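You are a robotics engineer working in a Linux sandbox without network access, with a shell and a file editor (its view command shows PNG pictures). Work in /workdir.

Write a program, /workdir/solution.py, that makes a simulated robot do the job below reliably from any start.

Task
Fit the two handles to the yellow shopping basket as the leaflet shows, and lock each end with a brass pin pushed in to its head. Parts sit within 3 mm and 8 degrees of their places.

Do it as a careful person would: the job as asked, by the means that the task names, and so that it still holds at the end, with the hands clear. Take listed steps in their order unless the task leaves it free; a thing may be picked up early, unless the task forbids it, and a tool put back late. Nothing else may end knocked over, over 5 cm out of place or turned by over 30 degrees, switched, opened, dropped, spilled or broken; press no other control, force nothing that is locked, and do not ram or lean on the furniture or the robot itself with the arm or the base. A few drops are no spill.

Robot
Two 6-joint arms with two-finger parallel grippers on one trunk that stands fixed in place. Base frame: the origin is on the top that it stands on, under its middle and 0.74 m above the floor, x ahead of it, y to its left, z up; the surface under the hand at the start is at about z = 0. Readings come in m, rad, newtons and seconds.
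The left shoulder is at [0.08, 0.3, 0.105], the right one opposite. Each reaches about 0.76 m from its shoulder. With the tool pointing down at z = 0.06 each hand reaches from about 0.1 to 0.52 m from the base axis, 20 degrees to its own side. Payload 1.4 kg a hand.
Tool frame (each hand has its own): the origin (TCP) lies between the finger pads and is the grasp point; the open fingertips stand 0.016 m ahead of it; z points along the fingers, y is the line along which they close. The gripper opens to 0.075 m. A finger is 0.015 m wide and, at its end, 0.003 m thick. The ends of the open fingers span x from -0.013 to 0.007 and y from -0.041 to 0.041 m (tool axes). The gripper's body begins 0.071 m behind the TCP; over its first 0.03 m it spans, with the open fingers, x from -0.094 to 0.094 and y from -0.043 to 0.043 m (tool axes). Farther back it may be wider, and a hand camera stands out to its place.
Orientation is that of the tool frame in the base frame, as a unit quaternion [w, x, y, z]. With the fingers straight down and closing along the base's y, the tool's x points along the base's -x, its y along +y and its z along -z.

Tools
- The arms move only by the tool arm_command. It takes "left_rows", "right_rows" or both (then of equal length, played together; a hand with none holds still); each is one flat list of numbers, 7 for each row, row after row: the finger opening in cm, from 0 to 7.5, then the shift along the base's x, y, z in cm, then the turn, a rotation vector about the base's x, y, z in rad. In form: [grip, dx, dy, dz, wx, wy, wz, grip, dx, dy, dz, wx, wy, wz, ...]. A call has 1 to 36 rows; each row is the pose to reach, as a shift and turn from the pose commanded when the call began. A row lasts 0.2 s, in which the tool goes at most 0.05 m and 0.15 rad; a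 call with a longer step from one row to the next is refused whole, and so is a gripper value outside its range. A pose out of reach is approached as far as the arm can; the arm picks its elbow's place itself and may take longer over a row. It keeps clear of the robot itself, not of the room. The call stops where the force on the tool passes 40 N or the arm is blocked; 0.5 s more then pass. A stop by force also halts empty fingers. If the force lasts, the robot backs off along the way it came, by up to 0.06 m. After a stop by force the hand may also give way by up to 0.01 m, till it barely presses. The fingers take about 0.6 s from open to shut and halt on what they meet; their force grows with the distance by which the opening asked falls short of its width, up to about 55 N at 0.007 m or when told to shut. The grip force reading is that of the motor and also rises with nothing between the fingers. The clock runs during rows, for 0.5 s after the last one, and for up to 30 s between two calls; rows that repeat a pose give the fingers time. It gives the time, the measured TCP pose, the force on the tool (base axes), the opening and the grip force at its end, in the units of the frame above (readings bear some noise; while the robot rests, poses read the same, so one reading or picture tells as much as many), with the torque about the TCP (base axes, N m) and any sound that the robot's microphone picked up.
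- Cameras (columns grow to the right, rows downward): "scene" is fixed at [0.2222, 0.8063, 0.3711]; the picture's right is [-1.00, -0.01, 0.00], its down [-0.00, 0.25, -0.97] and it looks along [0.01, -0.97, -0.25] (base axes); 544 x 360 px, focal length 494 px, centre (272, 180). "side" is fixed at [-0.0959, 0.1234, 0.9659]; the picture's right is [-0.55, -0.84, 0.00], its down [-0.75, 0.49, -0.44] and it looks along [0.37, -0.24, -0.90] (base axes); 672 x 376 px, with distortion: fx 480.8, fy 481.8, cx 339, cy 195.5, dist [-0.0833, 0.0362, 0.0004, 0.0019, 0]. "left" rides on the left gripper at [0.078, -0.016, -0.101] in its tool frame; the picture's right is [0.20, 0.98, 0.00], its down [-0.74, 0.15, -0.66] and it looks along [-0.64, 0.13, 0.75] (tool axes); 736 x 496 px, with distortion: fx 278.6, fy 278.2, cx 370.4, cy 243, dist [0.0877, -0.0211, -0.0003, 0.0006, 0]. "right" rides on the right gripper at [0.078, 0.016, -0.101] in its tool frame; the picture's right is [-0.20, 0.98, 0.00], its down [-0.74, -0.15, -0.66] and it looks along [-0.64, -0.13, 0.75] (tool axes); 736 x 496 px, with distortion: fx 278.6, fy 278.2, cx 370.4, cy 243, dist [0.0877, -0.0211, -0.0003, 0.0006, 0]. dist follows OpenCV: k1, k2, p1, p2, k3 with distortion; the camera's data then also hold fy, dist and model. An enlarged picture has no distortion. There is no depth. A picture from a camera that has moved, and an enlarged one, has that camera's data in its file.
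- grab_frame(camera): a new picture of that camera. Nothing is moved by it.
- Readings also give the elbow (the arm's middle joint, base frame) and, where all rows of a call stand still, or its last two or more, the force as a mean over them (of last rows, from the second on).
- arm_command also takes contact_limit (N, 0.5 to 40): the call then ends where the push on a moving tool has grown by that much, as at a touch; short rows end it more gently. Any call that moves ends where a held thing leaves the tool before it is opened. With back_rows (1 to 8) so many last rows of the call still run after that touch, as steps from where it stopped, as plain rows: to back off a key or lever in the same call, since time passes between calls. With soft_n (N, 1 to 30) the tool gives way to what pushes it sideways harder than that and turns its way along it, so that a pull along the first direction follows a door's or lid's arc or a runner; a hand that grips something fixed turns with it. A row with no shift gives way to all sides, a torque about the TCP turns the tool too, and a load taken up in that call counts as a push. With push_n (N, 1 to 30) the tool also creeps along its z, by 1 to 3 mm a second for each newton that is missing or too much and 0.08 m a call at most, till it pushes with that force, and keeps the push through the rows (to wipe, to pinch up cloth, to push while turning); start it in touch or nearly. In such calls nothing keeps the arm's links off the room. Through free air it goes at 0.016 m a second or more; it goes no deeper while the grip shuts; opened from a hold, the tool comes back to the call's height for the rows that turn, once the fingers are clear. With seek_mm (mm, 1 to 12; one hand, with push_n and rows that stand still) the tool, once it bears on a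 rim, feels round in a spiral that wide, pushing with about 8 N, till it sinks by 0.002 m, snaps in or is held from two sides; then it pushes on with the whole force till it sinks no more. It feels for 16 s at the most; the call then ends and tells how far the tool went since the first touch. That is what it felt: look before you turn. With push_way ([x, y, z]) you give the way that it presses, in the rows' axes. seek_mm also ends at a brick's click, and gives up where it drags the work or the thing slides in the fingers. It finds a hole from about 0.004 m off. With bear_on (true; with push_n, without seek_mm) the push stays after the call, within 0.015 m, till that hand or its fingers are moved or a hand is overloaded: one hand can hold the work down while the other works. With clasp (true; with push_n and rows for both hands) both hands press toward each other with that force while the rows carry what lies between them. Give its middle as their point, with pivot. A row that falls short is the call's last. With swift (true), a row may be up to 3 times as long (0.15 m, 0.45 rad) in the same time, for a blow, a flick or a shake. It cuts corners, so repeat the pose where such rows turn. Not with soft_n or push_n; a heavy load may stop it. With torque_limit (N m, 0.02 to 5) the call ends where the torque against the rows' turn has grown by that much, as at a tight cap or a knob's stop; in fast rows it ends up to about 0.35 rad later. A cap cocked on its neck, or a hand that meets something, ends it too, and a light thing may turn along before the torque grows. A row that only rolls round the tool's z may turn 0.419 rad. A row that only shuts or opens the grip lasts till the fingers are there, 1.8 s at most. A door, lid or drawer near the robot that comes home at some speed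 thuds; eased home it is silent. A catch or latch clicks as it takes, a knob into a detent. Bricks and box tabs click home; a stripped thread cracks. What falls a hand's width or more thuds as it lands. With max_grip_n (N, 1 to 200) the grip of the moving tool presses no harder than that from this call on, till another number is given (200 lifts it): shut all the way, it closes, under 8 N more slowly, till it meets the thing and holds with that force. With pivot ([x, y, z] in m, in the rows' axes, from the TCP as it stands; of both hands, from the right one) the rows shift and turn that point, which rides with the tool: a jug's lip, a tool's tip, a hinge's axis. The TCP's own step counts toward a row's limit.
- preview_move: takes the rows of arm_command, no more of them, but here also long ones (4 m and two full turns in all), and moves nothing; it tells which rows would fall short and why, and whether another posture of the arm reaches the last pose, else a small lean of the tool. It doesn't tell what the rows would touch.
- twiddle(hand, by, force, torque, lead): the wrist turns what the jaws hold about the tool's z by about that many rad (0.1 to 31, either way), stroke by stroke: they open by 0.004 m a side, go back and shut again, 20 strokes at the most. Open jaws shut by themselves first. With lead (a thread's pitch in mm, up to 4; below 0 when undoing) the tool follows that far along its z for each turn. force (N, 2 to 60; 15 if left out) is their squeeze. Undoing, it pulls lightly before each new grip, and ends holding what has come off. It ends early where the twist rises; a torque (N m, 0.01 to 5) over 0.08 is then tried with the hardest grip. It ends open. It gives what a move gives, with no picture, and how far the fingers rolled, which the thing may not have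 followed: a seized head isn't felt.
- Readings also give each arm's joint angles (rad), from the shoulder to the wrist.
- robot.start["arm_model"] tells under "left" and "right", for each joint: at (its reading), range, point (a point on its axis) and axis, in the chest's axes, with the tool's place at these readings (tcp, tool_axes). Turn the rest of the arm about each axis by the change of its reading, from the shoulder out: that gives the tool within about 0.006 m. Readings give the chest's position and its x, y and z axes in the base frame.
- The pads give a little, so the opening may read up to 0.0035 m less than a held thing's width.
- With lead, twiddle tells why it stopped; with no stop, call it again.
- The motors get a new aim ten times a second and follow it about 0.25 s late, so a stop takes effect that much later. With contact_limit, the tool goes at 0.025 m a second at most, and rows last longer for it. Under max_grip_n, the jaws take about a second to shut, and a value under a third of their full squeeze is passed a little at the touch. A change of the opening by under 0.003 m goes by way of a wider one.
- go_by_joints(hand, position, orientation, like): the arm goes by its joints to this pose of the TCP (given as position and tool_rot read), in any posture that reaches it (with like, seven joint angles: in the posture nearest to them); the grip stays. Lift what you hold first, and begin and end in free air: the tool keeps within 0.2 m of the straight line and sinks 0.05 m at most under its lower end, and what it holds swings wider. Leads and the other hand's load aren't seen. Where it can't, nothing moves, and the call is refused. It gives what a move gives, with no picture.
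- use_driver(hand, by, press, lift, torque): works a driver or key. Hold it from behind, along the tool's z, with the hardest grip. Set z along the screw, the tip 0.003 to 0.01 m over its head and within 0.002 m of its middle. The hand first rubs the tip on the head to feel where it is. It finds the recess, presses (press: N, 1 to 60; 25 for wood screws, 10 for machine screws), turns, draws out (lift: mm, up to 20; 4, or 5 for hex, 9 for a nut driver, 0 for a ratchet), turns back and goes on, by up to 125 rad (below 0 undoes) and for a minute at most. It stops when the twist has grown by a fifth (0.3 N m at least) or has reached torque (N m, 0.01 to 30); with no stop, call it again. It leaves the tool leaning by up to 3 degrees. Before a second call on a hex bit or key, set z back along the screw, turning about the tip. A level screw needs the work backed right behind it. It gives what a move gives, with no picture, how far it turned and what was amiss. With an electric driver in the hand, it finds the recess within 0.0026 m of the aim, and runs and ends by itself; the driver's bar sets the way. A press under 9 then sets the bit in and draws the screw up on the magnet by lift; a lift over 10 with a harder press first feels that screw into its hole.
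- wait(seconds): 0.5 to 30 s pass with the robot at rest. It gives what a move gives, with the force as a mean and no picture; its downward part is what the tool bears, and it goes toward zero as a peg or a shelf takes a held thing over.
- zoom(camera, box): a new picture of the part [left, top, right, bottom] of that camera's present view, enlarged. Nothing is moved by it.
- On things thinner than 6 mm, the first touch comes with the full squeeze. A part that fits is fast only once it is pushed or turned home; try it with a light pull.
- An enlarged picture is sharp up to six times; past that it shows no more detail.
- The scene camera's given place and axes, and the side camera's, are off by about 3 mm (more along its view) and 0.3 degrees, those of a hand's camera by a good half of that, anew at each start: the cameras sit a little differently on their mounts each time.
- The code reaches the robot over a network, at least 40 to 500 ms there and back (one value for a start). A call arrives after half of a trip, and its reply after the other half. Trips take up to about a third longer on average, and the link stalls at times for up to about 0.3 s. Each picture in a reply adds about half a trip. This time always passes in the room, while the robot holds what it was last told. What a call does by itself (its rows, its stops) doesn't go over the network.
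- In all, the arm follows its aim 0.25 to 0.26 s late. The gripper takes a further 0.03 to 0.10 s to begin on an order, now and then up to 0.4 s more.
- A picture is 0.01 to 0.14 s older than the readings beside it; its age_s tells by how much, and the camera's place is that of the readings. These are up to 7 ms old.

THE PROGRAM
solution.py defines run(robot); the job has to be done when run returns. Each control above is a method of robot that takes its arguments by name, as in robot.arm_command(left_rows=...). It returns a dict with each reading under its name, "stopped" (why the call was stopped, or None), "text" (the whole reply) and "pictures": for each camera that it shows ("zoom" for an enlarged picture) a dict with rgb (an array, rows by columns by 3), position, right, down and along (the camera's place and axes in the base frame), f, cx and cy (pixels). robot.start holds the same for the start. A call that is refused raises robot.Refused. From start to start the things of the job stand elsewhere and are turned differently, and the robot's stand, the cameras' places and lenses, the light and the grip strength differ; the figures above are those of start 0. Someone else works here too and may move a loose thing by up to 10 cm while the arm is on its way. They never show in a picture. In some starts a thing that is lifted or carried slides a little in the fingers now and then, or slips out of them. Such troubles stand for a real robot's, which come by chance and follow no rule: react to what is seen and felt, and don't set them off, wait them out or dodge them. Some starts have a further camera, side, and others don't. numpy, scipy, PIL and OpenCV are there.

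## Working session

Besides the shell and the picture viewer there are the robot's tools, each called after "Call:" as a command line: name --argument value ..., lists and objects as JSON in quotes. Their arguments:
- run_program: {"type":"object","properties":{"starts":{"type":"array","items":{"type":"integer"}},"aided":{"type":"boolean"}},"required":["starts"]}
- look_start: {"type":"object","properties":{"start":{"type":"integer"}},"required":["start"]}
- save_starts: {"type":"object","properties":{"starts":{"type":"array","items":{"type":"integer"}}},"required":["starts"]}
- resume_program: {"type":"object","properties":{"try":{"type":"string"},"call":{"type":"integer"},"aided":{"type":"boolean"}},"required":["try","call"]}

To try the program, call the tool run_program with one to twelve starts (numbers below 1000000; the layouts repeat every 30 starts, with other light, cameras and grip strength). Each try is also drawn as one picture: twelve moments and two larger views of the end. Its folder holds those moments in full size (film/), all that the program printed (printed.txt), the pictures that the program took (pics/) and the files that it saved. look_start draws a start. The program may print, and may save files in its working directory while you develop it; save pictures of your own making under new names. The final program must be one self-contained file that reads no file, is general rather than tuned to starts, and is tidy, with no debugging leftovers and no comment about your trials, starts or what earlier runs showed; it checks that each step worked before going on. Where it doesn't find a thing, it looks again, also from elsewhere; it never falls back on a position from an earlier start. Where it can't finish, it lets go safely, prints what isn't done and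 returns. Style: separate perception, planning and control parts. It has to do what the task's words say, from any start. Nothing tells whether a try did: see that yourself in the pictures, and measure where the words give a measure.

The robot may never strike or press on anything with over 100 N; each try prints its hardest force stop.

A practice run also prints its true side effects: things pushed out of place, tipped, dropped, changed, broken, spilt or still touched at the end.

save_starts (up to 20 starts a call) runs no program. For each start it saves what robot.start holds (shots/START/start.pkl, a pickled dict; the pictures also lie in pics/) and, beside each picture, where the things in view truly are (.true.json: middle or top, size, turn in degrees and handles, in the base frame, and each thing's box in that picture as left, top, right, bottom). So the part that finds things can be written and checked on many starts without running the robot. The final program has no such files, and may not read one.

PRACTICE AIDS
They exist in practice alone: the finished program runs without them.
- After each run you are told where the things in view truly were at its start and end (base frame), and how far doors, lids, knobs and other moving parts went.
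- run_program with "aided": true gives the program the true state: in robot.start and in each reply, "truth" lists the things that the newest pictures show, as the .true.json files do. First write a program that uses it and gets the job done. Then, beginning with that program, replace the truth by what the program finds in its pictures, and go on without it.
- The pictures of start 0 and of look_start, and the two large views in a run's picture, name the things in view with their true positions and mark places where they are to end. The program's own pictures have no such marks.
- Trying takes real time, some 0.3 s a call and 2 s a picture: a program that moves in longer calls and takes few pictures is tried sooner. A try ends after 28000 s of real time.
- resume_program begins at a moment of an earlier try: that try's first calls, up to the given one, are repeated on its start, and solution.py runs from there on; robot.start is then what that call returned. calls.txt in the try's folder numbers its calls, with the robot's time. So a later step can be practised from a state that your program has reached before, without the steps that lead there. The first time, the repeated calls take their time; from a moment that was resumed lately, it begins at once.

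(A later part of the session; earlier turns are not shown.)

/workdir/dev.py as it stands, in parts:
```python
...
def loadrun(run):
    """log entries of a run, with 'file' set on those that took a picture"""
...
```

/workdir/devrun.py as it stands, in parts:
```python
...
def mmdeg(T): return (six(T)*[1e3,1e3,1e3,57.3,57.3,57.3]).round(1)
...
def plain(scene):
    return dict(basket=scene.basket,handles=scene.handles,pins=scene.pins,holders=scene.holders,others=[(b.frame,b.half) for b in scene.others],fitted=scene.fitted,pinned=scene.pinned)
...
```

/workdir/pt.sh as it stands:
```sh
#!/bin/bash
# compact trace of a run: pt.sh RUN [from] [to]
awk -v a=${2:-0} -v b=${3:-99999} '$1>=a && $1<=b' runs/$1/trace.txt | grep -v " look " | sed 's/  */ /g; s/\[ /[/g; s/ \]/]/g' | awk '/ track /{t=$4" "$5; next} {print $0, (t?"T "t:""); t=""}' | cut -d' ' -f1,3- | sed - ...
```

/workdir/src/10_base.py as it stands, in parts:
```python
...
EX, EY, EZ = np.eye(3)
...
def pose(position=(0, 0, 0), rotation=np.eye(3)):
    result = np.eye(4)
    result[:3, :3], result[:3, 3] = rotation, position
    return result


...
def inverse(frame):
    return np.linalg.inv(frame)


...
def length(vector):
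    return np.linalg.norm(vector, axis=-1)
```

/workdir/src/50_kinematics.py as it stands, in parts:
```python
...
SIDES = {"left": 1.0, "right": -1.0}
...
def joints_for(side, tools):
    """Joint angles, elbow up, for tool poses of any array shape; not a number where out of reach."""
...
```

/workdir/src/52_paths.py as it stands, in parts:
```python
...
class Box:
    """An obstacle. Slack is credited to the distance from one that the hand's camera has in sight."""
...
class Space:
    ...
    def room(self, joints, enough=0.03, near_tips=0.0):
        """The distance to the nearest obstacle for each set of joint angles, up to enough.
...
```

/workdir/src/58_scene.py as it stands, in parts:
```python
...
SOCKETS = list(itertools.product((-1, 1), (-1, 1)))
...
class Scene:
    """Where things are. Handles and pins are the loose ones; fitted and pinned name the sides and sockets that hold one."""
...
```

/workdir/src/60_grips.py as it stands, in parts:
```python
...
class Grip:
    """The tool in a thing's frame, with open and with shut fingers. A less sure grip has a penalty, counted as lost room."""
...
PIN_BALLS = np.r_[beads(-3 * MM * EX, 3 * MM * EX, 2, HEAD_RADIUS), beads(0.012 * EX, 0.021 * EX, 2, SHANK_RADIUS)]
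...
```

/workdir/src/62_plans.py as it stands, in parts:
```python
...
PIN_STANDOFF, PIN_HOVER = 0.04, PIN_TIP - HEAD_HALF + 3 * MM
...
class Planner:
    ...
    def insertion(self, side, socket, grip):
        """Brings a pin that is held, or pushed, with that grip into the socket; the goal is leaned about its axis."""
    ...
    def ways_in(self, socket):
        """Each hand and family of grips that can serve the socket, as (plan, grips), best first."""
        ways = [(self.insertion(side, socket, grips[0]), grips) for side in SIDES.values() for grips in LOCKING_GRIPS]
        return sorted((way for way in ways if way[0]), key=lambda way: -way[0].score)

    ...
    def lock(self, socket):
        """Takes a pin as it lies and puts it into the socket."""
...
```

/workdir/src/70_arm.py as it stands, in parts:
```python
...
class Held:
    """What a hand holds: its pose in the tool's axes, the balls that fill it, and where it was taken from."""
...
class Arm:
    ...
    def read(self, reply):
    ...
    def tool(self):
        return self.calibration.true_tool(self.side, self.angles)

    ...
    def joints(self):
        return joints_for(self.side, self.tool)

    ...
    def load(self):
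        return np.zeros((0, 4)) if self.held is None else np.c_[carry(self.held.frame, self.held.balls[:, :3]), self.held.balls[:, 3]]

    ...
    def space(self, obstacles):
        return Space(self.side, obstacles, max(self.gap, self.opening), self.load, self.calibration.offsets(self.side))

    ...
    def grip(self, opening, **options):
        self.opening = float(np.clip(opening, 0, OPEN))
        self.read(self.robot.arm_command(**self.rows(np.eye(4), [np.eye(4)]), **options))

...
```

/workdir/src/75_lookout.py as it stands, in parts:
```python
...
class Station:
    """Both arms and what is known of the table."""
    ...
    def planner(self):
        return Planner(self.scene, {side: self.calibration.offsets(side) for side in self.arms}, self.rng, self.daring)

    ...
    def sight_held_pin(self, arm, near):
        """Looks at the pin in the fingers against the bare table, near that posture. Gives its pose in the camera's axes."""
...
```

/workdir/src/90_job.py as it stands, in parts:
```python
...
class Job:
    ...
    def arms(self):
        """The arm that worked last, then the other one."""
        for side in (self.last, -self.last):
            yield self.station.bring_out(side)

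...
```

```bash
cd /workdir && for s in 8 9 16 20; do echo "== $s"; W=170 ./pt.sh 024_start$s 0 | sed -n '/ held /,$p' | sed -E 's/(gave [-0-9.]+) \[[^]]*\]/\1/' ; done
```

```text
== 8
182 held 1.00 18 [2.1 -0.2 0.3 -0. -0.2 -0.2] 
184 TRIAL 2 0 gap 0.01 5.3 
187 line up [-4.2 -0.1 -0.9] [((-49, -114, 88), 90)] 
189 line up [-0.1 0. -0.1] [((-49, -110, 89), 90)] 
192 advance 15.1 [-14.2 0.8 0. 0.3 -0.1 0.2] gave -1.1 [((-50, -105, 89), 90)] 
195 advance 9.7 [-10. -0.9 -0.3 0.4 -0.1 0.5] gave 0.7 [((-50, -99, 89), 90)] 
198 advance 5.5 [-5.9 -0.3 -0.4 0.3 -0.1 0.6] gave -0.1 [((-50, -95, 89), 90)] 
198 RESULT 2 0 out 5.9 given -0.4 2 
201 advance 11.9 [-8.9 -0.2 0.6 0.2 -0.2 0.2] gave -2.8 [((-50, -99, 90), 89)] 
204 advance 14.9 [-13.6 -0.1 0.8 0.2 -0.5 0.1] gave -1.1 [((-50, -103, 90), 89)] 
207 advance 19.6 [-19.6 -0.6 0.5 0.2 -0.5 -0.1] gave 0.0 [((-50, -109, 90), 89)] 
212 held 1.00 17 [-1.1 -0.1 -0.3 -0. 2. -0.] 
214 TRIAL 2 2 gap 0.01 5.7 
217 line up [-3. 0.9 0.] [((-51, -111, 91), 90)] 
222 line up [0.2 0.4 -0.9] [((-50, -108, 90), 90)] 
226 line up [-0.5 0.1 -0.1] [((-50, -108, 91), 90)] 
229 advance 15.1 [-15.7 -0.4 -1. -0. -0.1 0.1] gave 0.4 [((-49, -104, 90), 90)] 
232 advance 11.2 [-15. -0.4 -1.4 0. -0.3 0.8] gave 3.1 [((-49, -104, 90), 90)] 
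235 advance 10.5 [-15.1 -0.6 -1.2 0.3 -0.4 0.9] gave 3.6 [((-48, -105, 91), 90)] 
238 advance 10.6 [-15.5 -0.8 -1.1 0.3 -0.1 0.7] gave 4.2 [((-50, -104, 90), 90)] 
241 advance 11.0 [-15.5 -1.1 -1.2 0.2 -0.3 1.3] gave 4.3 [((-48, -104, 90), 89)] 
244 advance 11.0 [-15.6 -0.9 -1.3 -0.4 -0.7 0.7] gave 3.6 [((-48, -104, 90), 90)] 
244 RESULT 2 2 out 15.6 given 19.3 5 
247 advance 21.6 [-18.6 -3.9 3.1 -0.1 -1. -0.4] gave 0.7 [((-48, -107, 95), 91)] 
252 held 0.94 15 [0.3 0.2 -0. 0. 0.6 -0.1] 
254 TRIAL 1 1.3 gap 0.0101 4.9 
257 line up [-2.3 -1. 0.8] [((-50, -111, 91), 90)] 
262 line up [-0.3 0. -0.6] [((-49, -109, 89), 90)] 
265 advance 15.1 [-14.4 0.5 -0.3 0.3 0. 0.3] gave -1.1 [((-51, -103, 90), 90)] 
268 advance 9.9 [-10.1 0.2 -0.7 0.2 0.3 0.5] gave 0.8 [((-49, -99, 89), 90)] 
271 advance 5.6 [-7.1 0. -0.6 0.4 0.3 0.9] gave 1.0 [((-50, -96, 90), 89)] 
274 advance 2.6 [-6.2 0.1 -0.5 0. 0.2 0.3] gave 4.2 [((-50, -95, 90), 90)] 
274 RESULT 1 1.3 out 6.2 given 5.0 3 
277 advance 12.2 [-6.4 0.2 -0.3 -0. 0.3 -0.2] gave -6.1 [((-49, -95, 90), 89)] 
280 advance 12.4 [-6.6 0.1 -0. 0.1 0.5 -0.6] gave -5.0 [((-50, -95, 91), 89)] 
283 advance 12.6 [-6.6 0.5 -0.2 -0. 0.6 -1.1] gave -6.2 [((-50, -96, 90), 89)] 
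286 advance 12.6 [-6.5 0.2 -0. 0.1 0.7 -0.9] gave -5.7 [((-49, -96, 91), 89)] 
289 advance 12.5 [-6.2 0.1 0.1 -0.1 0.4 -0.7] gave -6.5 [((-50, -94, 91), 89)] 
== 9
196 held 1.00 16 [0.6 0. -0.4 0. 1.3 -0.] 
198 TRIAL 3 -1.3 gap 0.0102 6.4 
201 line up [-5. 0.3 -1.2] [((-50, 111, 86), 90)] 
206 line up [0.3 1.1 -0.3] [((-49, 106, 88), 90)] 
211 line up [0.2 -0.8 -0.] [((-51, 106, 87), 90)] 
214 advance 15.1 [-18.6 -0.6 -1.7 -0.3 0.3 0.] gave 1.9 [((-48, 106, 86), 90)] 
217 advance 14.1 [-16.8 1.3 0.5 -0.2 0.1 -0.6] gave 3.2 [((-49, 102, 88), 90)] 
220 advance 12.3 [-11.3 0.8 1.5 0.2 -0.4 -0.7] gave 1.3 [((-51, 98, 89), 90)] 
223 advance 6.8 [-7.9 0.2 -0. 0.2 -0. 0.4] gave 1.1 [((-50, 94, 88), 94)] 
226 advance 3.4 [-5.5 0.3 0.2 0.3 0. 0.1] gave 2.1 [((-49, 93, 88), 95)] 
226 RESULT 3 -1.3 out 5.5 given 9.6 4 
229 advance 11.5 [-7.8 0.5 -0.4 0.4 -0.5 -0.1] gave -2.3 [((-49, 95, 88), 95)] 
232 advance 13.8 [-13.5 0.2 -1. 0.4 -0.6 -0.2] gave -0.3 [((-49, 101, 88), 96)] 
235 advance 19.5 [-21.7 -5. -2.2 -0.9 0. -0.6] gave -0.1 [((-53, 108, 84), 95)] 
240 held 0.90 18 [-0.6 -0.1 0.2 0. -3.5 0.5] 
242 TRIAL 2 0 gap 0.01 6.0 
245 line up [-5.9 -1. 0.2] [((-51, 112, 88), 92)] 
250 line up [0.5 -0.4 -0.6] [((-49, 105, 88), 92)] 
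253 advance 15.1 [-17.1 -0.4 -0.7 0. 0.2 0.1] gave 1.4 [((-49, 103, 88), 92)] 
256 advance 12.6 [-13.4 -0.2 -0.1 -0.1 0.2 -0.2] gave 1.4 [((-50, 98, 88), 92)] 
259 advance 8.9 [-10.7 0.2 0.2 -0.2 0. -0.6] gave 1.2 [((-49, 97, 89), 92)] 
262 advance 6.2 [-6.4 0.2 -0.1 -0.1 -0.1 -0.5] gave -0.0 [((-49, 93, 89), 92)] 
262 RESULT 2 0 out 6.4 given 4.0 3 
265 advance 12.4 [-8.1 0.2 -0.1 -0.1 -0.1 -0.4] gave -2.7 [((-50, 93, 89), 92)] 
268 advance 14.1 [-13. 0.1 -0.4 0.1 -0.1 -0.1] gave -0.9 [((-50, 99, 88), 93)] 
271 advance 19.0 [-18.7 0.7 -0. 0.1 -0. -0.1] gave -0.6 [((-50, 105, 89), 92)] 
276 held 1.00 20 [0.8 -0. -0.3 -0. -0.9 0.2] 
278 TRIAL 3 1.3 gap 0.01 7.3 
281 line up [-3.4 -1.7 1.1] [((-52, 110, 90), 91)] 
283 line up [-0.5 -0.5 -0.] [((-50, 107, 90), 91)] 
286 advance 15.1 [-15.3 -0.2 -1.1 -0.3 0.1 -0.1] gave 0.7 [((-50, 102, 89), 91)] 
289 advance 10.8 [-12. -0.5 -0.6 -0.5 0.3 -0.4] gave 1.3 [((-50, 98, 89), 91)] 
292 advance 7.5 [-10.8 0.1 -0.8 -0.1 -0.1 -0.5] gave 3.4 [((-49, 98, 90), 91)] 
295 advance 6.3 [-10.5 0.3 -1. -0.1 -0.6 -1.1] gave 2.8 [((-50, 97, 90), 91)] 
298 advance 6.0 [-9.8 -0. -0.9 -0.3 -0.5 -0.3] gave 3.6 [((-49, 96, 90), 92)] 
301 advance 5.3 [-9.2 -0. -1.2 -0.4 -0.9 -1.1] gave 3.2 [((-49, 96, 89), 91)] 
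301 RESULT 3 1.3 out 9.2 given 15.0 5 
304 advance 15.2 [-8.6 0.6 0.2 -0. -0.1 0.2] gave -3.8 [((-50, 95, 94), 91)] 
307 advance 14.6 [-8.9 -0.2 -0.1 0. 0.2 0.9] gave -5.8 [((-51, 94, 92), 91)] 
310 advance 14.9 [-9.2 -0.4 -0.4 0.3 0.3 0.7] gave -5.8 [((-50, 97, 91), 91)] 
313 advance 15.2 [-9.4 -0.8 -0.2 0.1 0.7 1.2] gave -7.0 [((-50, 96, 90), 91)] 
316 advance 15.4 [-9.5 -0.7 -0.2 -0.4 0.9 0.6] gave -6.4 [((-49, 96, 90), 90)] 
== 16
188 held 1.00 63 [-0.5 0.3 -0.9 0. 1.7 -0.] 
190 TRIAL 1 -1.3 gap 0.0105 5.0 
191 no basket 0.00 0 
193 line up [-4.7 -2.8 0.9] [((54, -113, 88), 92)] 
198 line up [-0.1 -1. 0.5] [((51, -108, 88), 92)] 
202 line up [0.3 -1.1 0.4] [((52, -107, 88), 92)] 
207 line up [-1. -0.7 0.4] [((51, -109, 88), 92)] 
210 advance 15.1 [-16.4 -0.9 -0.1 -0.4 0.1 -0.] gave 0.9 [((51, -104, 87), 92)] 
213 advance 11.9 [-15.6 -0.4 -0. -0.5 0.1 -0.9] gave 3.6 [((51, -103, 88), 93)] 
216 advance 11.1 [-12.8 0.4 -0.5 0. -0. -0.2] gave 2.3 [((51, -100, 88), 96)] 
219 advance 8.3 [-8.5 0.4 -0.6 0.1 -0. -0.2] gave 0.7 [((51, -97, 88), 97)] 
222 advance 4.0 [-7. 0.2 0. 0.3 0.2 -0.6] gave 2.9 [((49, -95, 89), 96)] 
225 advance 2.5 [-5.4 0.5 -0. 0.1 0.1 -0.4] gave 2.2 [((50, -92, 88), 96)] 
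225 RESULT 1 -1.3 out 5.4 given 12.7 5 
228 advance 11.4 [-6.5 -0.3 0.1 -0.2 0.1 0.7] gave -5.1 [((50, -95, 88), 96)] 
231 advance 12.5 [-8. -0.6 -0.3 -0.1 0.2 1.4] gave -4.6 [((50, -96, 88), 96)] 
234 advance 14.0 [-9. -0.5 -0.6 -0.1 -0.4 0.8] gave -4.2 [((51, -96, 88), 97)] 
237 advance 15.0 [-12.7 -0.4 -0.1 0.3 -0.2 0.8] gave -2.3 [((50, -101, 88), 96)] 
240 advance 18.7 [-13.1 -0.6 0.8 -0.3 0.1 0.9] gave -5.6 [((50, -101, 89), 94)] 
== 20
182 held 1.00 60 [-0.5 0.3 0.8 0. 1.8 0.2] 
184 TRIAL 3 1.3 gap 0.0102 7.3 
187 line up [-2.9 1.4 -1.5] [((-51, -111, 87), 92)] 
192 line up [-0.1 -0.1 0.6] [((-51, -108, 90), 92)] 
195 advance 15.1 [-16.3 1. -0.5 0. -0.4 -0.4] gave 0.7 [((-51, -104, 89), 92)] 
198 advance 11.8 [-13.2 -0.2 -1.5 -0. -0.6 -0.] gave 1.9 [((-50, -102, 89), 92)] 
201 advance 8.7 [-10.2 -0.1 -1.5 -0.1 -0.9 0.4] gave 1.4 [((-50, -98, 89), 92)] 
204 advance 5.7 [-9. -0.5 -1.6 0. -0.3 0.6] gave 2.8 [((-48, -97, 89), 91)] 
207 advance 4.5 [-8.2 -0.5 -1.7 -0. -0.8 1.] gave 3.6 [((-50, -96, 90), 91)] 
210 advance 3.7 [-7.7 -0.4 -1.7 0.1 -0.3 1.1] gave 4.6 [((-50, -96, 90), 91)] 
210 RESULT 3 1.3 out 7.7 given 14.8 5 
213 advance 13.7 [-7.7 0.3 -1.6 0.2 -0. -0.9] gave -4.3 [((-51, -95, 91), 91)] 
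216 advance 13.7 [-7.8 0.2 -1.3 -0.2 0.2 -0.8] gave -4.9 [((-50, -95, 92), 91)] 
219 advance 13.8 [-7.9 -0. -1.3 0. 0.3 -0.2] gave -5.9 [((-50, -96, 92), 90)] 
222 advance 13.9 [-7.8 0.2 -0.8 0.1 0.6 -0.9] gave -4.3 [((-50, -96, 93), 90)] 
225 advance 13.8 [-7.9 0.2 -1.1 0.1 0. -0.8] gave -4.2 [((-50, -95, 94), 90)] 
```

```bash
cd /workdir && cat src/50_kinematics.py src/52_paths.py; ./pt.sh 024_start15 100; grep -h "call" runs/02[34]*/trace.txt | cut -d' ' -f3- | sed -E 's/[0-9.]+/N/g' | cut -c1-150 | sort | uniq -c
```

```text
# =============================================================================
# Planning: the arms' geometry
# =============================================================================

SIDES = {"left": 1.0, "right": -1.0}
OPEN = 0.075
# Joints: azimuth, shoulder, elbow, wrist pitch, wrist lean, roll.
JOINT_LOW = np.array([-2.0, -1.536, 0.035, -1.536, -1.536, -2.059])
JOINT_HIGH = np.array([2.0, 2.059, 3.054, 1.536, 1.536, 2.059])
UPPER_ARM, FOREARM, WRIST_DROP = 0.264, np.array([0.245, 0, 0.06]), 0.074
WRIST_TO_TCP = np.array([0.044, 0, 0.1662])
FINGERS_DOWN = np.diag([-1.0, 1.0, -1.0])
JOINT_OFFSETS = np.array([(0, 0, 0), (0.02, 0, 0.105), (0, 0, UPPER_ARM), FOREARM, (0, 0, -WRIST_DROP), (0, 0, 0)])
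JOINT_AXES = (2, 1, 1, 1, 0, 2)
JOINT_ZEROS = np.array([0, 0, np.pi / 2, np.pi / 2, 0, 0])


def arm_base(side):
    return np.array([0.06, 0.3 * side, 0.0])


def rest_joints(side):
    return np.array([0.15 * side, -0.5, 1.55, 1.3, 0, 0])


def link_frames(side, joints):
    """Frames of the six links and of the tool, for joint angles of any array shape."""
    angles = np.asarray(joints) - JOINT_ZEROS
    frame = np.broadcast_to(pose(arm_base(side)), (*angles.shape[:-1], 4, 4))
    frames = []
    for index, axis in enumerate(JOINT_AXES):
        step = np.tile(pose(JOINT_OFFSETS[index]), (*angles.shape[:-1], 1, 1))
        a, b = (axis + 1) % 3, (axis + 2) % 3
        step[..., a, a] = step[..., b, b] = np.cos(angles[..., index])
        step[..., b, a] = np.sin(angles[..., index])
        step[..., a, b] = -step[..., b, a]
        frame = frame @ step
        frames.append(frame)
    return [*frames, frame @ pose(FINGERS_DOWN @ WRIST_TO_TCP, FINGERS_DOWN)]


def tool_frame(side, joints):
    return link_frames(side, joints)[-1]


def joints_for(side, tools):
    """Joint angles, elbow up, for tool poses of any array shape; not a number where out of reach."""
    wrist = tools[..., :3, 3] - tools[..., :3, :3] @ WRIST_TO_TCP - arm_base(side)
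    azimuth = np.arctan2(wrist[..., 1], wrist[..., 0])
    rows = tools[..., :3, :3] @ FINGERS_DOWN
    cos, sin = np.cos(azimuth)[..., None], np.sin(azimuth)[..., None]
    ahead, aside = cos * rows[..., 0, :] + sin * rows[..., 1, :], cos * rows[..., 1, :] - sin * rows[..., 0, :]
    lean = -np.arcsin(np.clip(aside[..., 2], -1, 1))
    pitch, roll = np.arctan2(ahead[..., 2], rows[..., 2, 2]), np.arctan2(aside[..., 0], aside[..., 1])
    out = length(wrist[..., :2]) - JOINT_OFFSETS[1, 0] + WRIST_DROP * np.sin(pitch)
    up = wrist[..., 2] - JOINT_OFFSETS[1, 2] + WRIST_DROP * np.cos(pitch)
    span = np.hypot(out, up)
    spread = (UPPER_ARM ** 2 + span ** 2 - FOREARM @ FOREARM) / (2 * UPPER_ARM * span)
    shoulder = np.arctan2(out, up) - np.arccos(np.where(np.abs(spread) < 0.99, spread, np.nan))
    rise = np.arctan2(up - UPPER_ARM * np.cos(shoulder), out - UPPER_ARM * np.sin(shoulder))
    elbow = np.arctan2(FOREARM[2], FOREARM[0]) - rise - shoulder + np.pi / 2
    return np.stack([azimuth, shoulder, elbow, pitch + np.pi - shoulder - elbow, lean, roll], -1)


def joint_room(joints):
    """The smallest distance of any joint from its end; below zero where out of reach."""
    return np.nan_to_num(np.minimum(joints - JOINT_LOW, JOINT_HIGH - joints).min(-1), nan=-1.0)


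def hull_points(pieces, spacing):
    """Points along all lines between the corners of each convex piece, thinned to about the spacing."""
    blend = np.linspace(0, 1, 21)[:, None, None, None]
    cloud = np.concatenate([(blend * piece[:, None] + (1 - blend) * piece).reshape(-1, 3) for piece in pieces])
    kept, gaps = [], np.full(len(cloud), np.inf)
    for point in np.concatenate(pieces):
        if len(kept) == 0 or length(np.array(kept) - point).min() > 2 * MM:
            kept.append(point)
            gaps = np.minimum(gaps, length(cloud - point))
    while gaps.max() > spacing:
        kept.append(cloud[gaps.argmax()])
        gaps = np.minimum(gaps, length(cloud - kept[-1]))
    return np.array(kept)


def beads(start, end, count, radius):
    return np.c_[np.linspace(start, end, count), np.full(count, radius)]


FINGER_POINTS = np.r_[hull_points(FINGER_PIECES[:1], 6 * MM), hull_points([*FINGER_PIECES[1:], CARRIAGE], 14 * MM)]
PALM_POINTS = hull_points([PALM], 18 * MM)
# Balls (x, y, z, radius) that fill each link, by the link's index.
LINK_BALLS = {1: beads((0, 0, 0.03), (0, 0, UPPER_ARM), 6, 0.042),
              2: beads((0.04, 0, 0.06), FOREARM, 6, 0.037),
              3: np.r_[beads((0.035, 0, -0.025), (0.055, 0, -0.074), 2, 0.035), beads((0.07, 0, -0.074), 0, 1, 0.033)]}


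def hand_balls(side, gap):
    """Balls that make up the hand, in tool axes: fingers first."""
    finger = FINGER_POINTS + gap / 2 * EY
    camera = (0.086, -0.0176 * side, -0.11)
    return np.r_[np.c_[np.r_[finger, finger * (1, -1, 1), PALM_POINTS], np.zeros(2 * len(finger) + len(PALM_POINTS))],
                 beads((-0.044, 0, -0.11), (-0.044, 0, -0.185), 4, 0.032), beads((-0.08, 0, -0.105), 0, 1, 0.022),
                 beads((-0.005, 0, -0.11), camera, 9, 0.007), beads(camera, 0, 1, 0.019)]


def placed(frames, balls):
    """Balls given in the frames (N, 4, 4), in base axes: (N, M, 4)."""
    centres = balls[:, :3] @ frames[:, :3, :3].transpose(0, 2, 1) + frames[:, None, :3, 3]
    return np.concatenate([centres, np.broadcast_to(balls[:, 3:], (*centres.shape[:2], 1))], -1)


# =============================================================================
# Planning: room to move
# =============================================================================

PLENTY, GUIDED = 22 * MM, 7 * MM
JOINT_LEVERS = np.array([0.35, 0.35, 0.3, 0.22, 0.16, 0.11])


@dataclass
class Box:
    """An obstacle. Slack is credited to the distance from one that the hand's camera has in sight."""
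    frame: np.ndarray
    half: np.ndarray
    slack: float = 0.0

    def bounds(self):
        return self.frame[:3, 3], np.abs(self.frame[:3, :3]) @ self.half

    def distance(self, points):
        beyond = np.abs((points - self.frame[:3, 3]) @ self.frame[:3, :3]) - self.half
        return length(np.maximum(beyond, 0)) + np.minimum(beyond.max(-1), 0) + self.slack

    def corners(self):
        return carry(self.frame, CUBE * self.half)

    def hides(self, eye, points):
        """Which of the points lie behind the box for an eye at that place."""
        start = (eye - self.frame[:3, 3]) @ self.frame[:3, :3]
        sight = (points - self.frame[:3, 3]) @ self.frame[:3, :3] - start + 1e-9
        first, second = (-self.half - start) / sight, (self.half - start) / sight
        enter, leave = np.minimum(first, second).max(-1), np.maximum(first, second).min(-1)
        return (enter < leave) & (leave > 0) & (enter < 1)


def box_between(frame, low, high):
    low, high = np.array(low, float), np.array(high, float)
    return Box(frame @ pose((low + high) / 2), np.abs(high - low) / 2)


def box_along(start, end, half_width):
    start, end = np.array(start, float), np.array(end, float)
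    along = unit(end - start)
    across = unit(np.cross(along, EX if abs(along[0]) < 0.9 else EY))
    return Box(pose((start + end) / 2, np.c_[along, across, np.cross(along, across)]),
               np.array([length(end - start) / 2, half_width, half_width]))


def basket_boxes(frame):
    x, y = BASKET_HALF + 2.5 * MM
    walls = [((-x, side * y, 0), (x, side * (y - 5 * MM), BASKET_HEIGHT)) for side in (-1, 1)]
    walls += [((side * x, -y, 0), (side * (x - 5 * MM), y, BASKET_HEIGHT)) for side in (-1, 1)]
    return [box_between(frame, *ends) for ends in [*walls, *socket_boxes()]]


def basket_hull(frame):
    return box_between(frame, (*-BASKET_HALF - 2 * MM, 0), (*BASKET_HALF + 2 * MM, BASKET_HEIGHT))


def basket_mouth(frame):
    """The space from which a thing would fall into the basket."""
    return box_between(frame, (*-BASKET_HALF + 0.015, 0), (*BASKET_HALF - 0.015, 1))


def holder_box(frame):
    return box_between(frame, HOLDER_SIZE * (-0.5, -0.5, 0), HOLDER_SIZE * (0.5, 0.5, 1))


def wall_box(y):
    return box_between(np.eye(4), (-0.3, y - 0.3, 0), (0.9, y, 0.8))


def leaflet_boxes(frame):
    """The leaning board and the stand behind it; the frame is at the middle of its foot, x pointing behind it."""
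    board = frame @ pose(rotation=turn(LEAFLET_LEAN * EY))
    return [box_between(board, (0, -LEAFLET_HALF, 0), (0.1, LEAFLET_HALF, LEAFLET_SLOPE)),
            box_between(frame, (0.1, -LEAFLET_HALF, 0), (0.2, LEAFLET_HALF, 0.18))]


def handle_boxes(frame):
    angles = np.linspace(0, np.pi, 7)
    line = np.r_[[SOCKET_X * EX], np.c_[SOCKET_X * np.cos(angles), 0 * angles, ARCH_Z + SOCKET_X * np.sin(angles)], [-SOCKET_X * EX]]
    return [Box(frame @ pose((a + b) / 2, np.c_[unit(b - a), EY, np.cross(unit(b - a), EY)]),
                np.array([length(b - a) / 2 + MM, HANDLE_THICKNESS / 2, LEG_WIDTH / 2 + MM])) for a, b in zip(line, line[1:])]


def pin_boxes(frame):
    return [box_between(frame, (-HEAD_HALF, -HEAD_RADIUS, -HEAD_RADIUS), (PIN_TIP, HEAD_RADIUS, HEAD_RADIUS))]


def robot_boxes():
    """The post and the arms' feet."""
    feet = [box_between(pose(arm_base(side)), (-0.045, -0.047, 0), (0.057, 0.047, 0.148)) for side in (-1, 1)]
    skirts = [Box(pose(arm_base(side), turn(np.pi / 4 * EX)), np.array([0.045, 0.085, 0.085])) for side in (-1, 1)]
    post = [box_between(upright(0, 0, yaw), (-0.048, -0.028, 0), (0.048, 0.028, 0.09)) for yaw in np.radians([0, 60, 120])]
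    plates = [Box(pose(arm_base(side)), np.array([0.037, 0.101, 0.006])) for side in (-1, 1)]
    return [*feet, *skirts, *plates, *post, box_along((0, 0, 0.05), (-0.17, 0, 0.55), 0.027)]


ROBOT_BOXES = robot_boxes()


def arm_boxes(side, joints, gap):
    """A resting arm as an obstacle for the other one."""
    frames = link_frames(side, joints)
    shoulder, elbow, wrist, hand = (frames[index][:3, 3] for index in (1, 2, 3, 4))
    wide = max(0.045, gap / 2 + 0.027)
    tool = frames[-1]
    return [box_along(shoulder, elbow, 0.04), box_along(carry(frames[2], (0, 0, 0.05)), wrist, 0.038),
            box_between(frames[3], (-0.035, -0.036, -0.105), (0.1, 0.036, 0.035)),
            box_along(hand, carry(tool, (-0.044, 0, -0.08)), 0.032),
            box_between(tool, (-0.095, -wide, -0.12), (0.008, wide, -0.03)),
            box_between(tool, (-0.052, -gap / 2 - 0.017, -0.03), (0.006, gap / 2 + 0.017, 0.016)),
            box_along(carry(tool, (0, 0, -0.11)), carry(tool, (0.105, -0.02 * side, -0.11)), 0.018)]


def clearance(balls, obstacles, room):
    """Lowers each entry of room to the distance of that set of balls (N, M, 4) from the obstacles."""
    if not balls.size:
        return room
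    centres, radii = balls[..., :3], balls[..., 3]
    low, high = (centres - radii[..., None]).min(1), (centres + radii[..., None]).max(1)
    for obstacle in obstacles:
        middle, span = obstacle.bounds()
        rows = np.flatnonzero((np.maximum(low - middle, middle - high) - span).max(1) < room)
        if len(rows):
            near = (np.abs(centres[rows] - middle) - span).max(-1) - radii[rows] < room[rows, None]
            index, columns = np.nonzero(near)
            rows = rows[index]
            np.minimum.at(room, rows, obstacle.distance(centres[rows, columns]) - radii[rows, columns])
    return room


@dataclass
class Space:
    """What one arm has to keep clear of, with its opening, the balls of what it carries and where that may not go."""
    side: float
    obstacles: list
    gap: float
    load: np.ndarray = field(default_factory=lambda: np.zeros((0, 4)))
    offsets: np.ndarray = field(default_factory=lambda: np.zeros(6))
    barred: list = field(default_factory=list)

    def joints(self, tools):
        return joints_for(self.side, tools)

    def room(self, joints, enough=0.03, near_tips=0.0):
        """The distance to the nearest obstacle for each set of joint angles, up to enough.

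        Fingertips and what they hold are guided by sight, so near_tips is credited to them.
        """
        shape = np.shape(joints)[:-1]
        joints = np.reshape(joints, (-1, 6))
        result = np.full(len(joints), -1.0)
        valid = np.flatnonzero(joint_room(joints - self.offsets) > 0)
        for chunk in np.array_split(valid, len(valid) // 300 + 1) if len(valid) else ():
            result[chunk] = self._room(joints[chunk], enough, near_tips)
        return result.reshape(shape)

    def _room(self, joints, enough, near_tips):
        frames = link_frames(self.side, joints)
        hand = hand_balls(self.side, self.gap)
        guided = np.r_[np.clip(1.3 - length(hand[:, [0, 2]]) / 0.06, 0, 1), np.ones(len(self.load))]
        balls = placed(frames[-1], np.r_[hand, self.load])
        room = np.minimum(enough, (balls[..., 2] - balls[..., 3] + 0.03 * guided * (near_tips > 0)).min(1))
        balls[..., 3] -= near_tips * guided
        upper, fore, wrist = (placed(frames[index], balls) for index, balls in LINK_BALLS.items())
        links = np.concatenate([upper[:, 2:], fore, wrist], 1)
        room = clearance(balls, self.obstacles, room)
        room = clearance(links, self.obstacles, np.minimum(room, (links[..., 2] - links[..., 3]).min(1)))
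        room = clearance(balls[:, len(hand):], ROBOT_BOXES + self.barred, room)
        return np.minimum(room, self._body_room(joints - self.offsets, hand, enough))

    def _body_room(self, readings, hand, enough):
        """The robot guards its own body by the joints' readings, so that no room is needed for their errors."""
        frames = link_frames(self.side, readings)
        upper, fore, wrist = (placed(frames[index], balls) for index, balls in LINK_BALLS.items())
        hand = placed(frames[-1], np.r_[hand[hand[:, 3] == 0][::2], hand[hand[:, 3] > 0] - (0, 0, 0, 3 * MM)])
        link = np.concatenate([upper, fore[:, :4]], 1)
        apart = length(hand[:, :, None, :3] - link[:, None, :, :3]) - hand[:, :, None, 3] - link[:, None, :, 3]
        room = np.minimum(enough, apart.min((1, 2)) - 2 * MM)
        return clearance(np.concatenate([hand, wrist, fore], 1), ROBOT_BOXES, room) + 3 * MM

    def load_room(self, balls):
        return clearance(balls, self.obstacles + ROBOT_BOXES, np.full(len(balls), PLENTY)).min()

    def least_room(self, ways, room=None):
        """For each way, a row of tool poses with guided fingertips, the least room on it; no more than the room given."""
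        joints = self.joints(ways)
        room = np.minimum(PLENTY if room is None else room, 0.14 * joint_room(joints - self.offsets).min(1) + 2 * MM)
        for column in joints.swapaxes(0, 1):
            open_ways = room > 0
            room[open_ways] = np.minimum(room[open_ways], self.room(column[open_ways], PLENTY, GUIDED))
        return room

    def path(self, start, goal, margin, rng):
        """Corners of a free way through joint space, or None. Near a cramped end the margin shrinks."""
        ends = np.array([start, goal])
        end_rooms = self.room(ends, margin) - 1.5 * MM

        def free(joints):
            away = np.abs((joints[:, None] - ends) * JOINT_LEVERS).sum(-1)
            return (self.room(joints, margin) >= np.minimum(margin, (end_rooms + 0.05 * away).min(1))).all()

        def passable(first, second):
            way = np.linspace(first, second, int(np.abs((second - first) * JOINT_LEVERS).sum() / 0.012) + 2)
            return free(way[2::5]) and free(way)

        if passable(start, goal):
            return [start, goal]
        trees = [[(start, None)], [(goal, None)]]
        for attempt in range(600):
            grown, other = trees[attempt % 2], trees[1 - attempt % 2]
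            near = start + np.clip(rng.uniform(-0.3, 1.3), 0, 1) * (goal - start)
            aim = near + rng.uniform(0.2, 1) * (rng.normal(size=6) * (0.3, 0.35, 0.35, 0.4, 0.4, 0.5) - (0, 0.2, 0.35, 0.1, 0, 0))
            aim = np.clip(aim, JOINT_LOW + 0.1, JOINT_HIGH - 0.1)
            if free(aim[None]) and link_to(grown, aim, passable) and link_to(other, aim, passable):
                return shortened(branch(trees[0])[::-1] + branch(trees[1])[1:], passable)
        return None


def link_to(tree, aim, passable):
    for index in np.argsort([length((node - aim) * JOINT_LEVERS) for node, _ in tree])[:2]:
        if passable(tree[index][0], aim):
            tree.append((aim, index))
            return True
    return False


def branch(tree):
    """The nodes from the newest one back to the root."""
    index, nodes = len(tree) - 1, []
    while index is not None:
        node, index = tree[index]
        nodes.append(node)
    return nodes


def shortened(corners, passable):
    for index in range(len(corners) - 2, 0, -1):
        before, corner, after = corners[index - 1:index + 2]
        closer = (before + after) / 4 + corner / 2
        if passable(before, after):
            del corners[index]
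        elif passable(before, closer) and passable(closer, after):
            corners[index] = closer
    return corners


def between(start, end, count):
    """Poses on the straight line from one pose to another, both included."""
    spin = rotvec(end @ inverse(start))
    return np.array([pose(start[:3, 3] + share * (end[:3, 3] - start[:3, 3]), turn(share * spin) @ start[:3, :3])
                     for share in np.linspace(0, 1, count + 1)])
102 handle 0.88 85 [-0.3 -1. 0.2 -0. 0.4 -0.] 
102 guide [0. -1. -0.2 0. -0.6 -0.3] [1.5 -0.4 0.2] [((-1, -81, 133), 0), ((-212, -54, 65), 0)] 
105 handle 0.88 84 [-0.1 -0.5 -0.4 -0.3 0.1 -0.1] 
105 eased -0.0003 [((0, -81, 133), 0), ((-212, -54, 65), 0)] 
111 handle 0.98 92 [-0. 0.5 -0.8 0.1 -0.1 -0.4] 
111 seated -0.0007 [((0, -81, 133), 0), ((-212, -54, 65), 0)] 
111 STEP seat_handle -1.0 room -1.0 [-17.7 0. 111.8 0. 160. 0.] penalty 0.0008 
115 handle 0.77 94 [2.2 -0.4 -2. 0. -0.2 0.1] 
118 gap 0.0064 of 0.007 
```

```bash
cd /workdir && cat src/34_parts.py | sed -n 60,160p; tail -5 runs/023_start1/trace.txt | cut -c1-200; cat scenes.py | head -30
```

```text
                edges += [(x * EX + radius * out, EX, out) for x in np.arange(low + 0.8 * MM, high - 0.4 * MM, 0.9 * MM)]
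        for index, facing, count in ((1, -1, 36), (2, -1, 36), (3, 1, 36), (5, 1, 16), (6, 1, 8)):
            x, radius = self.PROFILE[index]
            for angle in np.arange(count) * 2 * np.pi / count:
                out = np.cos(angle) * toward + np.sin(angle) * aside
                edges.append((x * EX + radius * out, np.cross(EX, out), unit(facing * EX + out)))
        points, tangents, outward = map(np.array, zip(*edges))
        sight = unit(points - eye)
        across = unit(np.cross(sight, tangents))
        across *= np.sign(np.sum(across * outward, -1))[:, None]
        rays = (points + 0.08 * MM * across)[:, None] + np.arange(-32, 32, 0.25)[:, None] * MM * sight[:, None]
        free = (length(rays[..., 1:]) > np.interp(rays[..., 0], *self.PROFILE[1:].T, left=-1, right=-1)).all(1)
        return points[free], tangents[free], across[free]


class HeldPinShape(PinShape):
    """What shows of a pin against the bare table, between the fingers of a tool at that pose in its frame."""

    def __init__(self, tool):
        self.to_tool = inverse(tool)

    @staticmethod
    def colour(rgb):
        return ramp(tint(rgb)[..., 0], -0.12, -0.03)

    def outline(self, eye):
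        points, tangents, outward = super().outline(eye)
        rays = (points + 0.4 * MM * outward)[:, None] + np.arange(-70, 30)[:, None] * MM * unit(points - eye)[:, None]
        x, y, z = np.moveaxis(carry(self.to_tool, rays), -1, 0)
        use = ~((np.abs(y) > HEAD_RADIUS - 0.8 * MM) & (x < 8 * MM) & (z < 17 * MM)).any(1)
        return points[use], tangents[use], outward[use]


class HeadShape(PinShape):
    """What shows of a pin that sits in its socket."""

    def outline(self, eye):
        parts = super().outline(eye)
        return [part[parts[0][:, 0] < HEAD_HALF - 0.2 * MM] for part in parts]


class HolderShape:
    """The wooden block in which a handle stands. Origin: under its middle."""

    colour = staticmethod(wood_colour)

    @staticmethod
    def outline(eye):
        """Points, tangents and outward directions of the outline that an eye at that place sees."""
        edges = []
        for axis, side in itertools.product((0, 1), (-1, 1)):
            out, run = side * (EX, EY)[axis], (EY, EX)[axis]
            faces_eye = eye @ out > HOLDER_SIZE[axis] / 2
            edges += [(out * HOLDER_SIZE / 2 + share * run * HOLDER_SIZE + (not faces_eye) * HOLDER_SIZE[2] * EZ, run, out)
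                      for share in np.linspace(-0.45, 0.45, 19)]
        return map(np.array, zip(*edges))


HANDLE, PIN, HEAD, HOLDER = HandleShape(), PinShape(), HeadShape(), HolderShape()


def fit_held_pin(picture, guess, tool):
    """The pin between the fingers of the tool; it may have slid or turned there."""
    shape, picture = HeldPinShape(inverse(guess) @ tool), copy.copy(picture)
    picture.free = np.ones_like(picture.free)
    spread = np.array([6 * MM, 1.5 * MM, MM, 0.001, 0.04, 0.01])
    best = Fit(guess)
    for sink, tilt in itertools.product((0, -4 * MM, 4 * MM), (0, -0.25, 0.25)):
        start = guess @ nudge([0, 0, sink, 0, tilt, 0])
        best = max(best, fit_outline(shape, [picture], guess, spread, MM * np.array([4, 3, 2, 1.2, 0.8, 0.5]), start), key=lambda fit: fit.likeness)
        if best.likeness > 0.9:
            break
    return best


def fit_head(picture, home):
    """The head of a pin that is in, or partly in, the hole."""
    spread = np.array([8 * MM, MM, MM, 0.001, 0.05, 0.05])
    fits = [fit_outline(HEAD, [picture], home, spread, MM * np.array([4, 3, 2, 1, 0.6]), home @ pose(-out * MM * EX)) for out in (0, 4, 8, 12)]
    return max(fits, key=lambda fit: fit.edges)


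def in_fingers(held):
    """How freely a thing with that pose in the tool's axes moves between the pads, as a covariance in its own axes."""
    slopes = np.column_stack([six(inverse(held) @ nudge(1e-4 * step) @ held) / 1e-4 for step in np.eye(6)])
    return slopes @ np.diag(np.square([6 * MM, 6 * MM, 6 * MM, 0.0015, 0.1, 0.0015])) @ slopes.T


UPRIGHT = np.array([6 * MM, 6 * MM, 6 * MM, 0.02, 0.05, 0.06])


def fit_handle(pictures, guess, spread=UPRIGHT):
    """A handle's pose, from a guess that may be off by about a leg's width."""
    starts = [guess] + [guess @ nudge([x, 0, z, 0, 0, 0]) for x, z in MM * np.array([(9, 0), (-9, 0), (0, 9), (0, -9)])]
    best = Fit(guess)
    for start in starts:
        fit = fit_outline(HANDLE, pictures, guess, spread, MM * np.array([9, 6, 4, 2.5, 1.5, 1]), start)
        best = max(best, fit, key=lambda fit: fit.likeness)
        if best.likeness > 0.7:
            break
    return best
270 364s pin 1.00 100 [171.8  79.9   6.1  -0.    0.  158.8]
275 370s pin 1.00 105 [173.1  79.2   6.7   0.3  -0.1 158.6]
283 379s down rise 0.0 lag 6.2 [ 0.4  0.1 -0.1] [-0.4 -0.2  4.7]
284 380s gap 0.0094 of 0.0108
285 383s TROUBLE no place to look at the pin
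from layouts import *
import time
def truthscene(s):
    t=alltruth(s); g=lambda n:[x for x in t if x['name']==n]
    F=lambda x,z=0:upright(*x['centre'][:2],wrap(np.radians(x['yaw']+90),np.pi),z)
    sc=Scene(F(g('shopping basket')[0])); sc.handles=[F(x,STORED_Z) for x in g('basket handle')]
    sc.holders=[F(x) for x in g('handle holder')]
    for h in sc.handles:
        if not any(length(h[:2,3]-o[:2,3])<.04 for o in sc.holders): sc.holders.append(h@pose((0,HOLDER_OFFSET*np.sign(h[1,3]-sc.basket[1,3]),-STORED_Z)))
    sc.pins=[upright(*x['centre'][:2],np.radians(x['yaw']+90),.0055)@pose((-.008,0,0)) for x in g('brass pin') if x['tilt']>45]
    l=g('leaflet'); lf=F(l[0])@pose((-.0965,0,0)) if l else pose((.5,0,0))
    sc.others=[wall_box(-.56),*leaflet_boxes(lf)]+[Box(upright(*x['centre'][:2],np.radians(x['yaw']),x['centre'][2]),np.array(x['size'])/2+.004) for x in t if x['name'] not in('shopping basket','basket handle','handle holder','brass pin','leaflet')]
    return sc
def planner(sc,seed=0): return Planner(sc,{1:np.zeros(6),-1:np.zeros(6)},np.random.default_rng(seed))
def loadscene(run,i=0):
    k=pickle.load(open(run+'/scenes.pkl','rb'))[i]; d=dict(k['scene']); d['others']=[Box(*b) for b in d['others']]
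    c=Calibration(); c.state=k['state']; c.covariance=k['cov']
    return Planner(Scene(**d),{s:c.offsets(s) for s in(1,-1)},np.random.default_rng(0))
```

```bash
cd /workdir && cp -r src old/src_c && cat >> devrun.py <<'E'
def watch(robot,S):
    robot.extra=lambda:{a.name:(a.tool,a.mount) for a in S.arms.values()}|{'basket':S.scene.basket,'held':{a.name:a.held.frame for a in S.arms.values() if a.held},
        'scene':copy.deepcopy(plain(S.scene)),'cal':S.calibration.state.copy(),'balls':{a.name:a.held.balls for a in S.arms.values() if a.held}}
E
cat >> dev.py <<'E'
class Halt(Exception): pass
def station_at(run,n):
    """a Station as it was just after call n; its robot raises Halt"""
    L=loadrun(run); e=L[n-1]; x=(L[n] if n<len(L) else e)['extra']
    class R:
        Refused=ValueError
        def __getattr__(s,name):
            def call(**kw): raise Halt(name)
            return call
    r=R(); pics={}
    for h in SIDES:
        f=sorted(glob.glob(f'{run}/pics/*_{h}.png'))[0]; pics[h]=dict(json.load(open(f[:-4]+'.json')),rgb=cv2.imread(f)[:,:,::-1].copy())
    first={}
    for h in SIDES:
        g=next(a for a in L if a['name']=='grab_frame' and a['kw']['camera']==h); first.update({k:v for k,v in g['read'].items() if k.startswith(h)})
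        pics[h]=dict(json.load(open(g['file'])),rgb=pics[h]['rgb'])
    r.__dict__['start']=dict(first,pictures=pics); S=Station(r)
    k=x if 'scene' in x else dict(pickle.load(open(run+'/scenes.pkl','rb'))[-1]); d=dict(k['scene']); d['others']=[Box(*b) for b in d['others']]
    S.scene=Scene(**d); S.scene.basket=x['basket']
    for a in S.arms.values():
        a.read(e['read']); a.opening=a.gap
        if a.name in x['held']: a.held=Held(x['held'][a.name],x.get('balls',{}).get(a.name,PIN_BALLS),None)
    S.calibration.state=k['cal'] if 'cal' in k else k['state']
    return S
E
cat > t.py <<'E'
from dev import *
S=station_at('runs/023_start1',285); S.scene.fitted=[-1,1]; S.scene.handles=[]; arm=S.arms[-1]
S.scene.pins=[p for p in S.scene.pins if length(p[:2,3]-arm.tool[:2,3])>.03]
print(arm.joints,mmdeg(arm.tool),S.space(arm).room(arm.joints[None]),mmdeg(S.scene.basket))
held=inverse(arm.held.frame)
for socket in SOCKETS:
    p=S.planner().insertion(-1,socket,Grip(held,held,0,.011)); print(socket,p.room)
    if not p: continue
    near=joints_for(-1,p.goal@pose(-PIN_STANDOFF*EX)@held); print(near)
    for k in range(3):
        try: S.sight_held_pin(arm,near)
        except (Stuck,Halt) as e: print(repr(e))
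E
time python t.py
```

```text
[ 1.2661  0.3213  1.6273  1.0514 -0.2346 -1.6454] [173.51  74.36  77.97  32.56 162.26   9.42] [0.03] [381.16  51.52   0.     0.     0.     5.01]
(-1, -1) -0.032745206581100514
(-1, 1) -0.011199356273384125
(1, -1) -0.138
(1, 1) -0.138
real	0m1.549s
user	0m1.514s
sys	0m0.174s
```

```bash
cd /workdir && cat > t.py <<'E'
from dev import *
S=station_at('runs/023_start1',285); S.scene.fitted=[-1,1]; S.scene.handles=[]; arm=S.arms[-1]
print([mmdeg(p) for p in S.scene.pins],mmdeg(arm.held.frame))
S.scene.pins=[p for p in S.scene.pins if p[0,3]<.25 and p[1,3]<.15]
for socket in SOCKETS:
    p=S.planner().lock(socket); print(socket,p.side,p.room,[(w.side,round(w.room,4)) for w,_ in S.planner().ways_in(socket)])
    if not p: continue
    near=joints_for(p.side,p.goal@pose(-PIN_STANDOFF*EX)@p.grip.shut); print(near)
E
time python t.py; grep -n "^2[01][0-9] " runs/023_start1/trace.txt | cut -c1-200
```

```text
[array([168.29, 198.98,   5.4 ,   0.  ,   0.  ,  -4.89]), array([ 387.05, -147.82,    5.4 ,    0.  ,    0.  ,  166.58]), array([ 228.57,   35.82,    5.4 ,   -0.  ,   -0.  , -121.92]), array([172.6 ,  79.98,   5.4 ,   0.  ,   0.  , 158.58])] [   3.18   -0.     12.52 -168.98    1.68   19.25]
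(-1, -1) 1.0 0.012836146728957616 [(1.0, np.float64(0.0202)), (-1.0, np.float64(0.0181)), (-1.0, np.float64(0.016)), (1.0, np.float64(0.0128)), (-1.0, np.float64(0.0086))]
[-1.2154  0.5101  1.5178  0.5772  0.6641 -0.5536]
(-1, 1) -1.0 -0.02042394149705993 [(-1.0, np.float64(0.018)), (-1.0, np.float64(0.0078))]
(1, -1) -1.0 0.012836146728957543 [(1.0, np.float64(0.0161)), (1.0, np.float64(0.0181)), (1.0, np.float64(0.016)), (-1.0, np.float64(0.0128)), (1.0, np.float64(0.0071))]
[ 1.217      nan     nan     nan -0.2944  0.5562]
(1, 1) 1.0 -0.02646977450238617 [(1.0, np.float64(0.0203)), (1.0, np.float64(0.0162))]
117:203 280s look left 0.98 267 chi 5.7 [381.4  49.7   0.    0.    0.   -1.9]
118:204 280s head 1.00 53 [-0.2 -0.2 -0.4 -0.  -0.5 -0.1] eye [-0.017   0.0866  0.1886] [((-50, -89, 89), 93)]
119:204 280s STEP slide_basket 1.0 room -1.0 [-105.     5.6   95.9  116.4  116.4  -20.5] penalty 0.0008
120:206 289s look left 0.98 274 chi 3.0 [381.6  49.2   0.    0.    0.   -1.9]
121:208 292s gap 0.0034 of 0.0035
122:212 297s look left 0.99 267 chi 1.3 [382.   48.5   0.    0.    0.    3.8]
123:212 297s slid [ 0.5 -1.3  0.   0.   0.  -0.3]
124:212 297s STEP insert_pin -1.0 room 0.0156 [ -7.1   2.4  13.5 169.1   1.6  17.8] penalty 0.0028
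125:216 305s pin 1.00 104 [ 384.1 -147.6    6.6    0.2   -0.   166.9]
real	0m3.824s
user	0m3.814s
sys	0m0.106s
```

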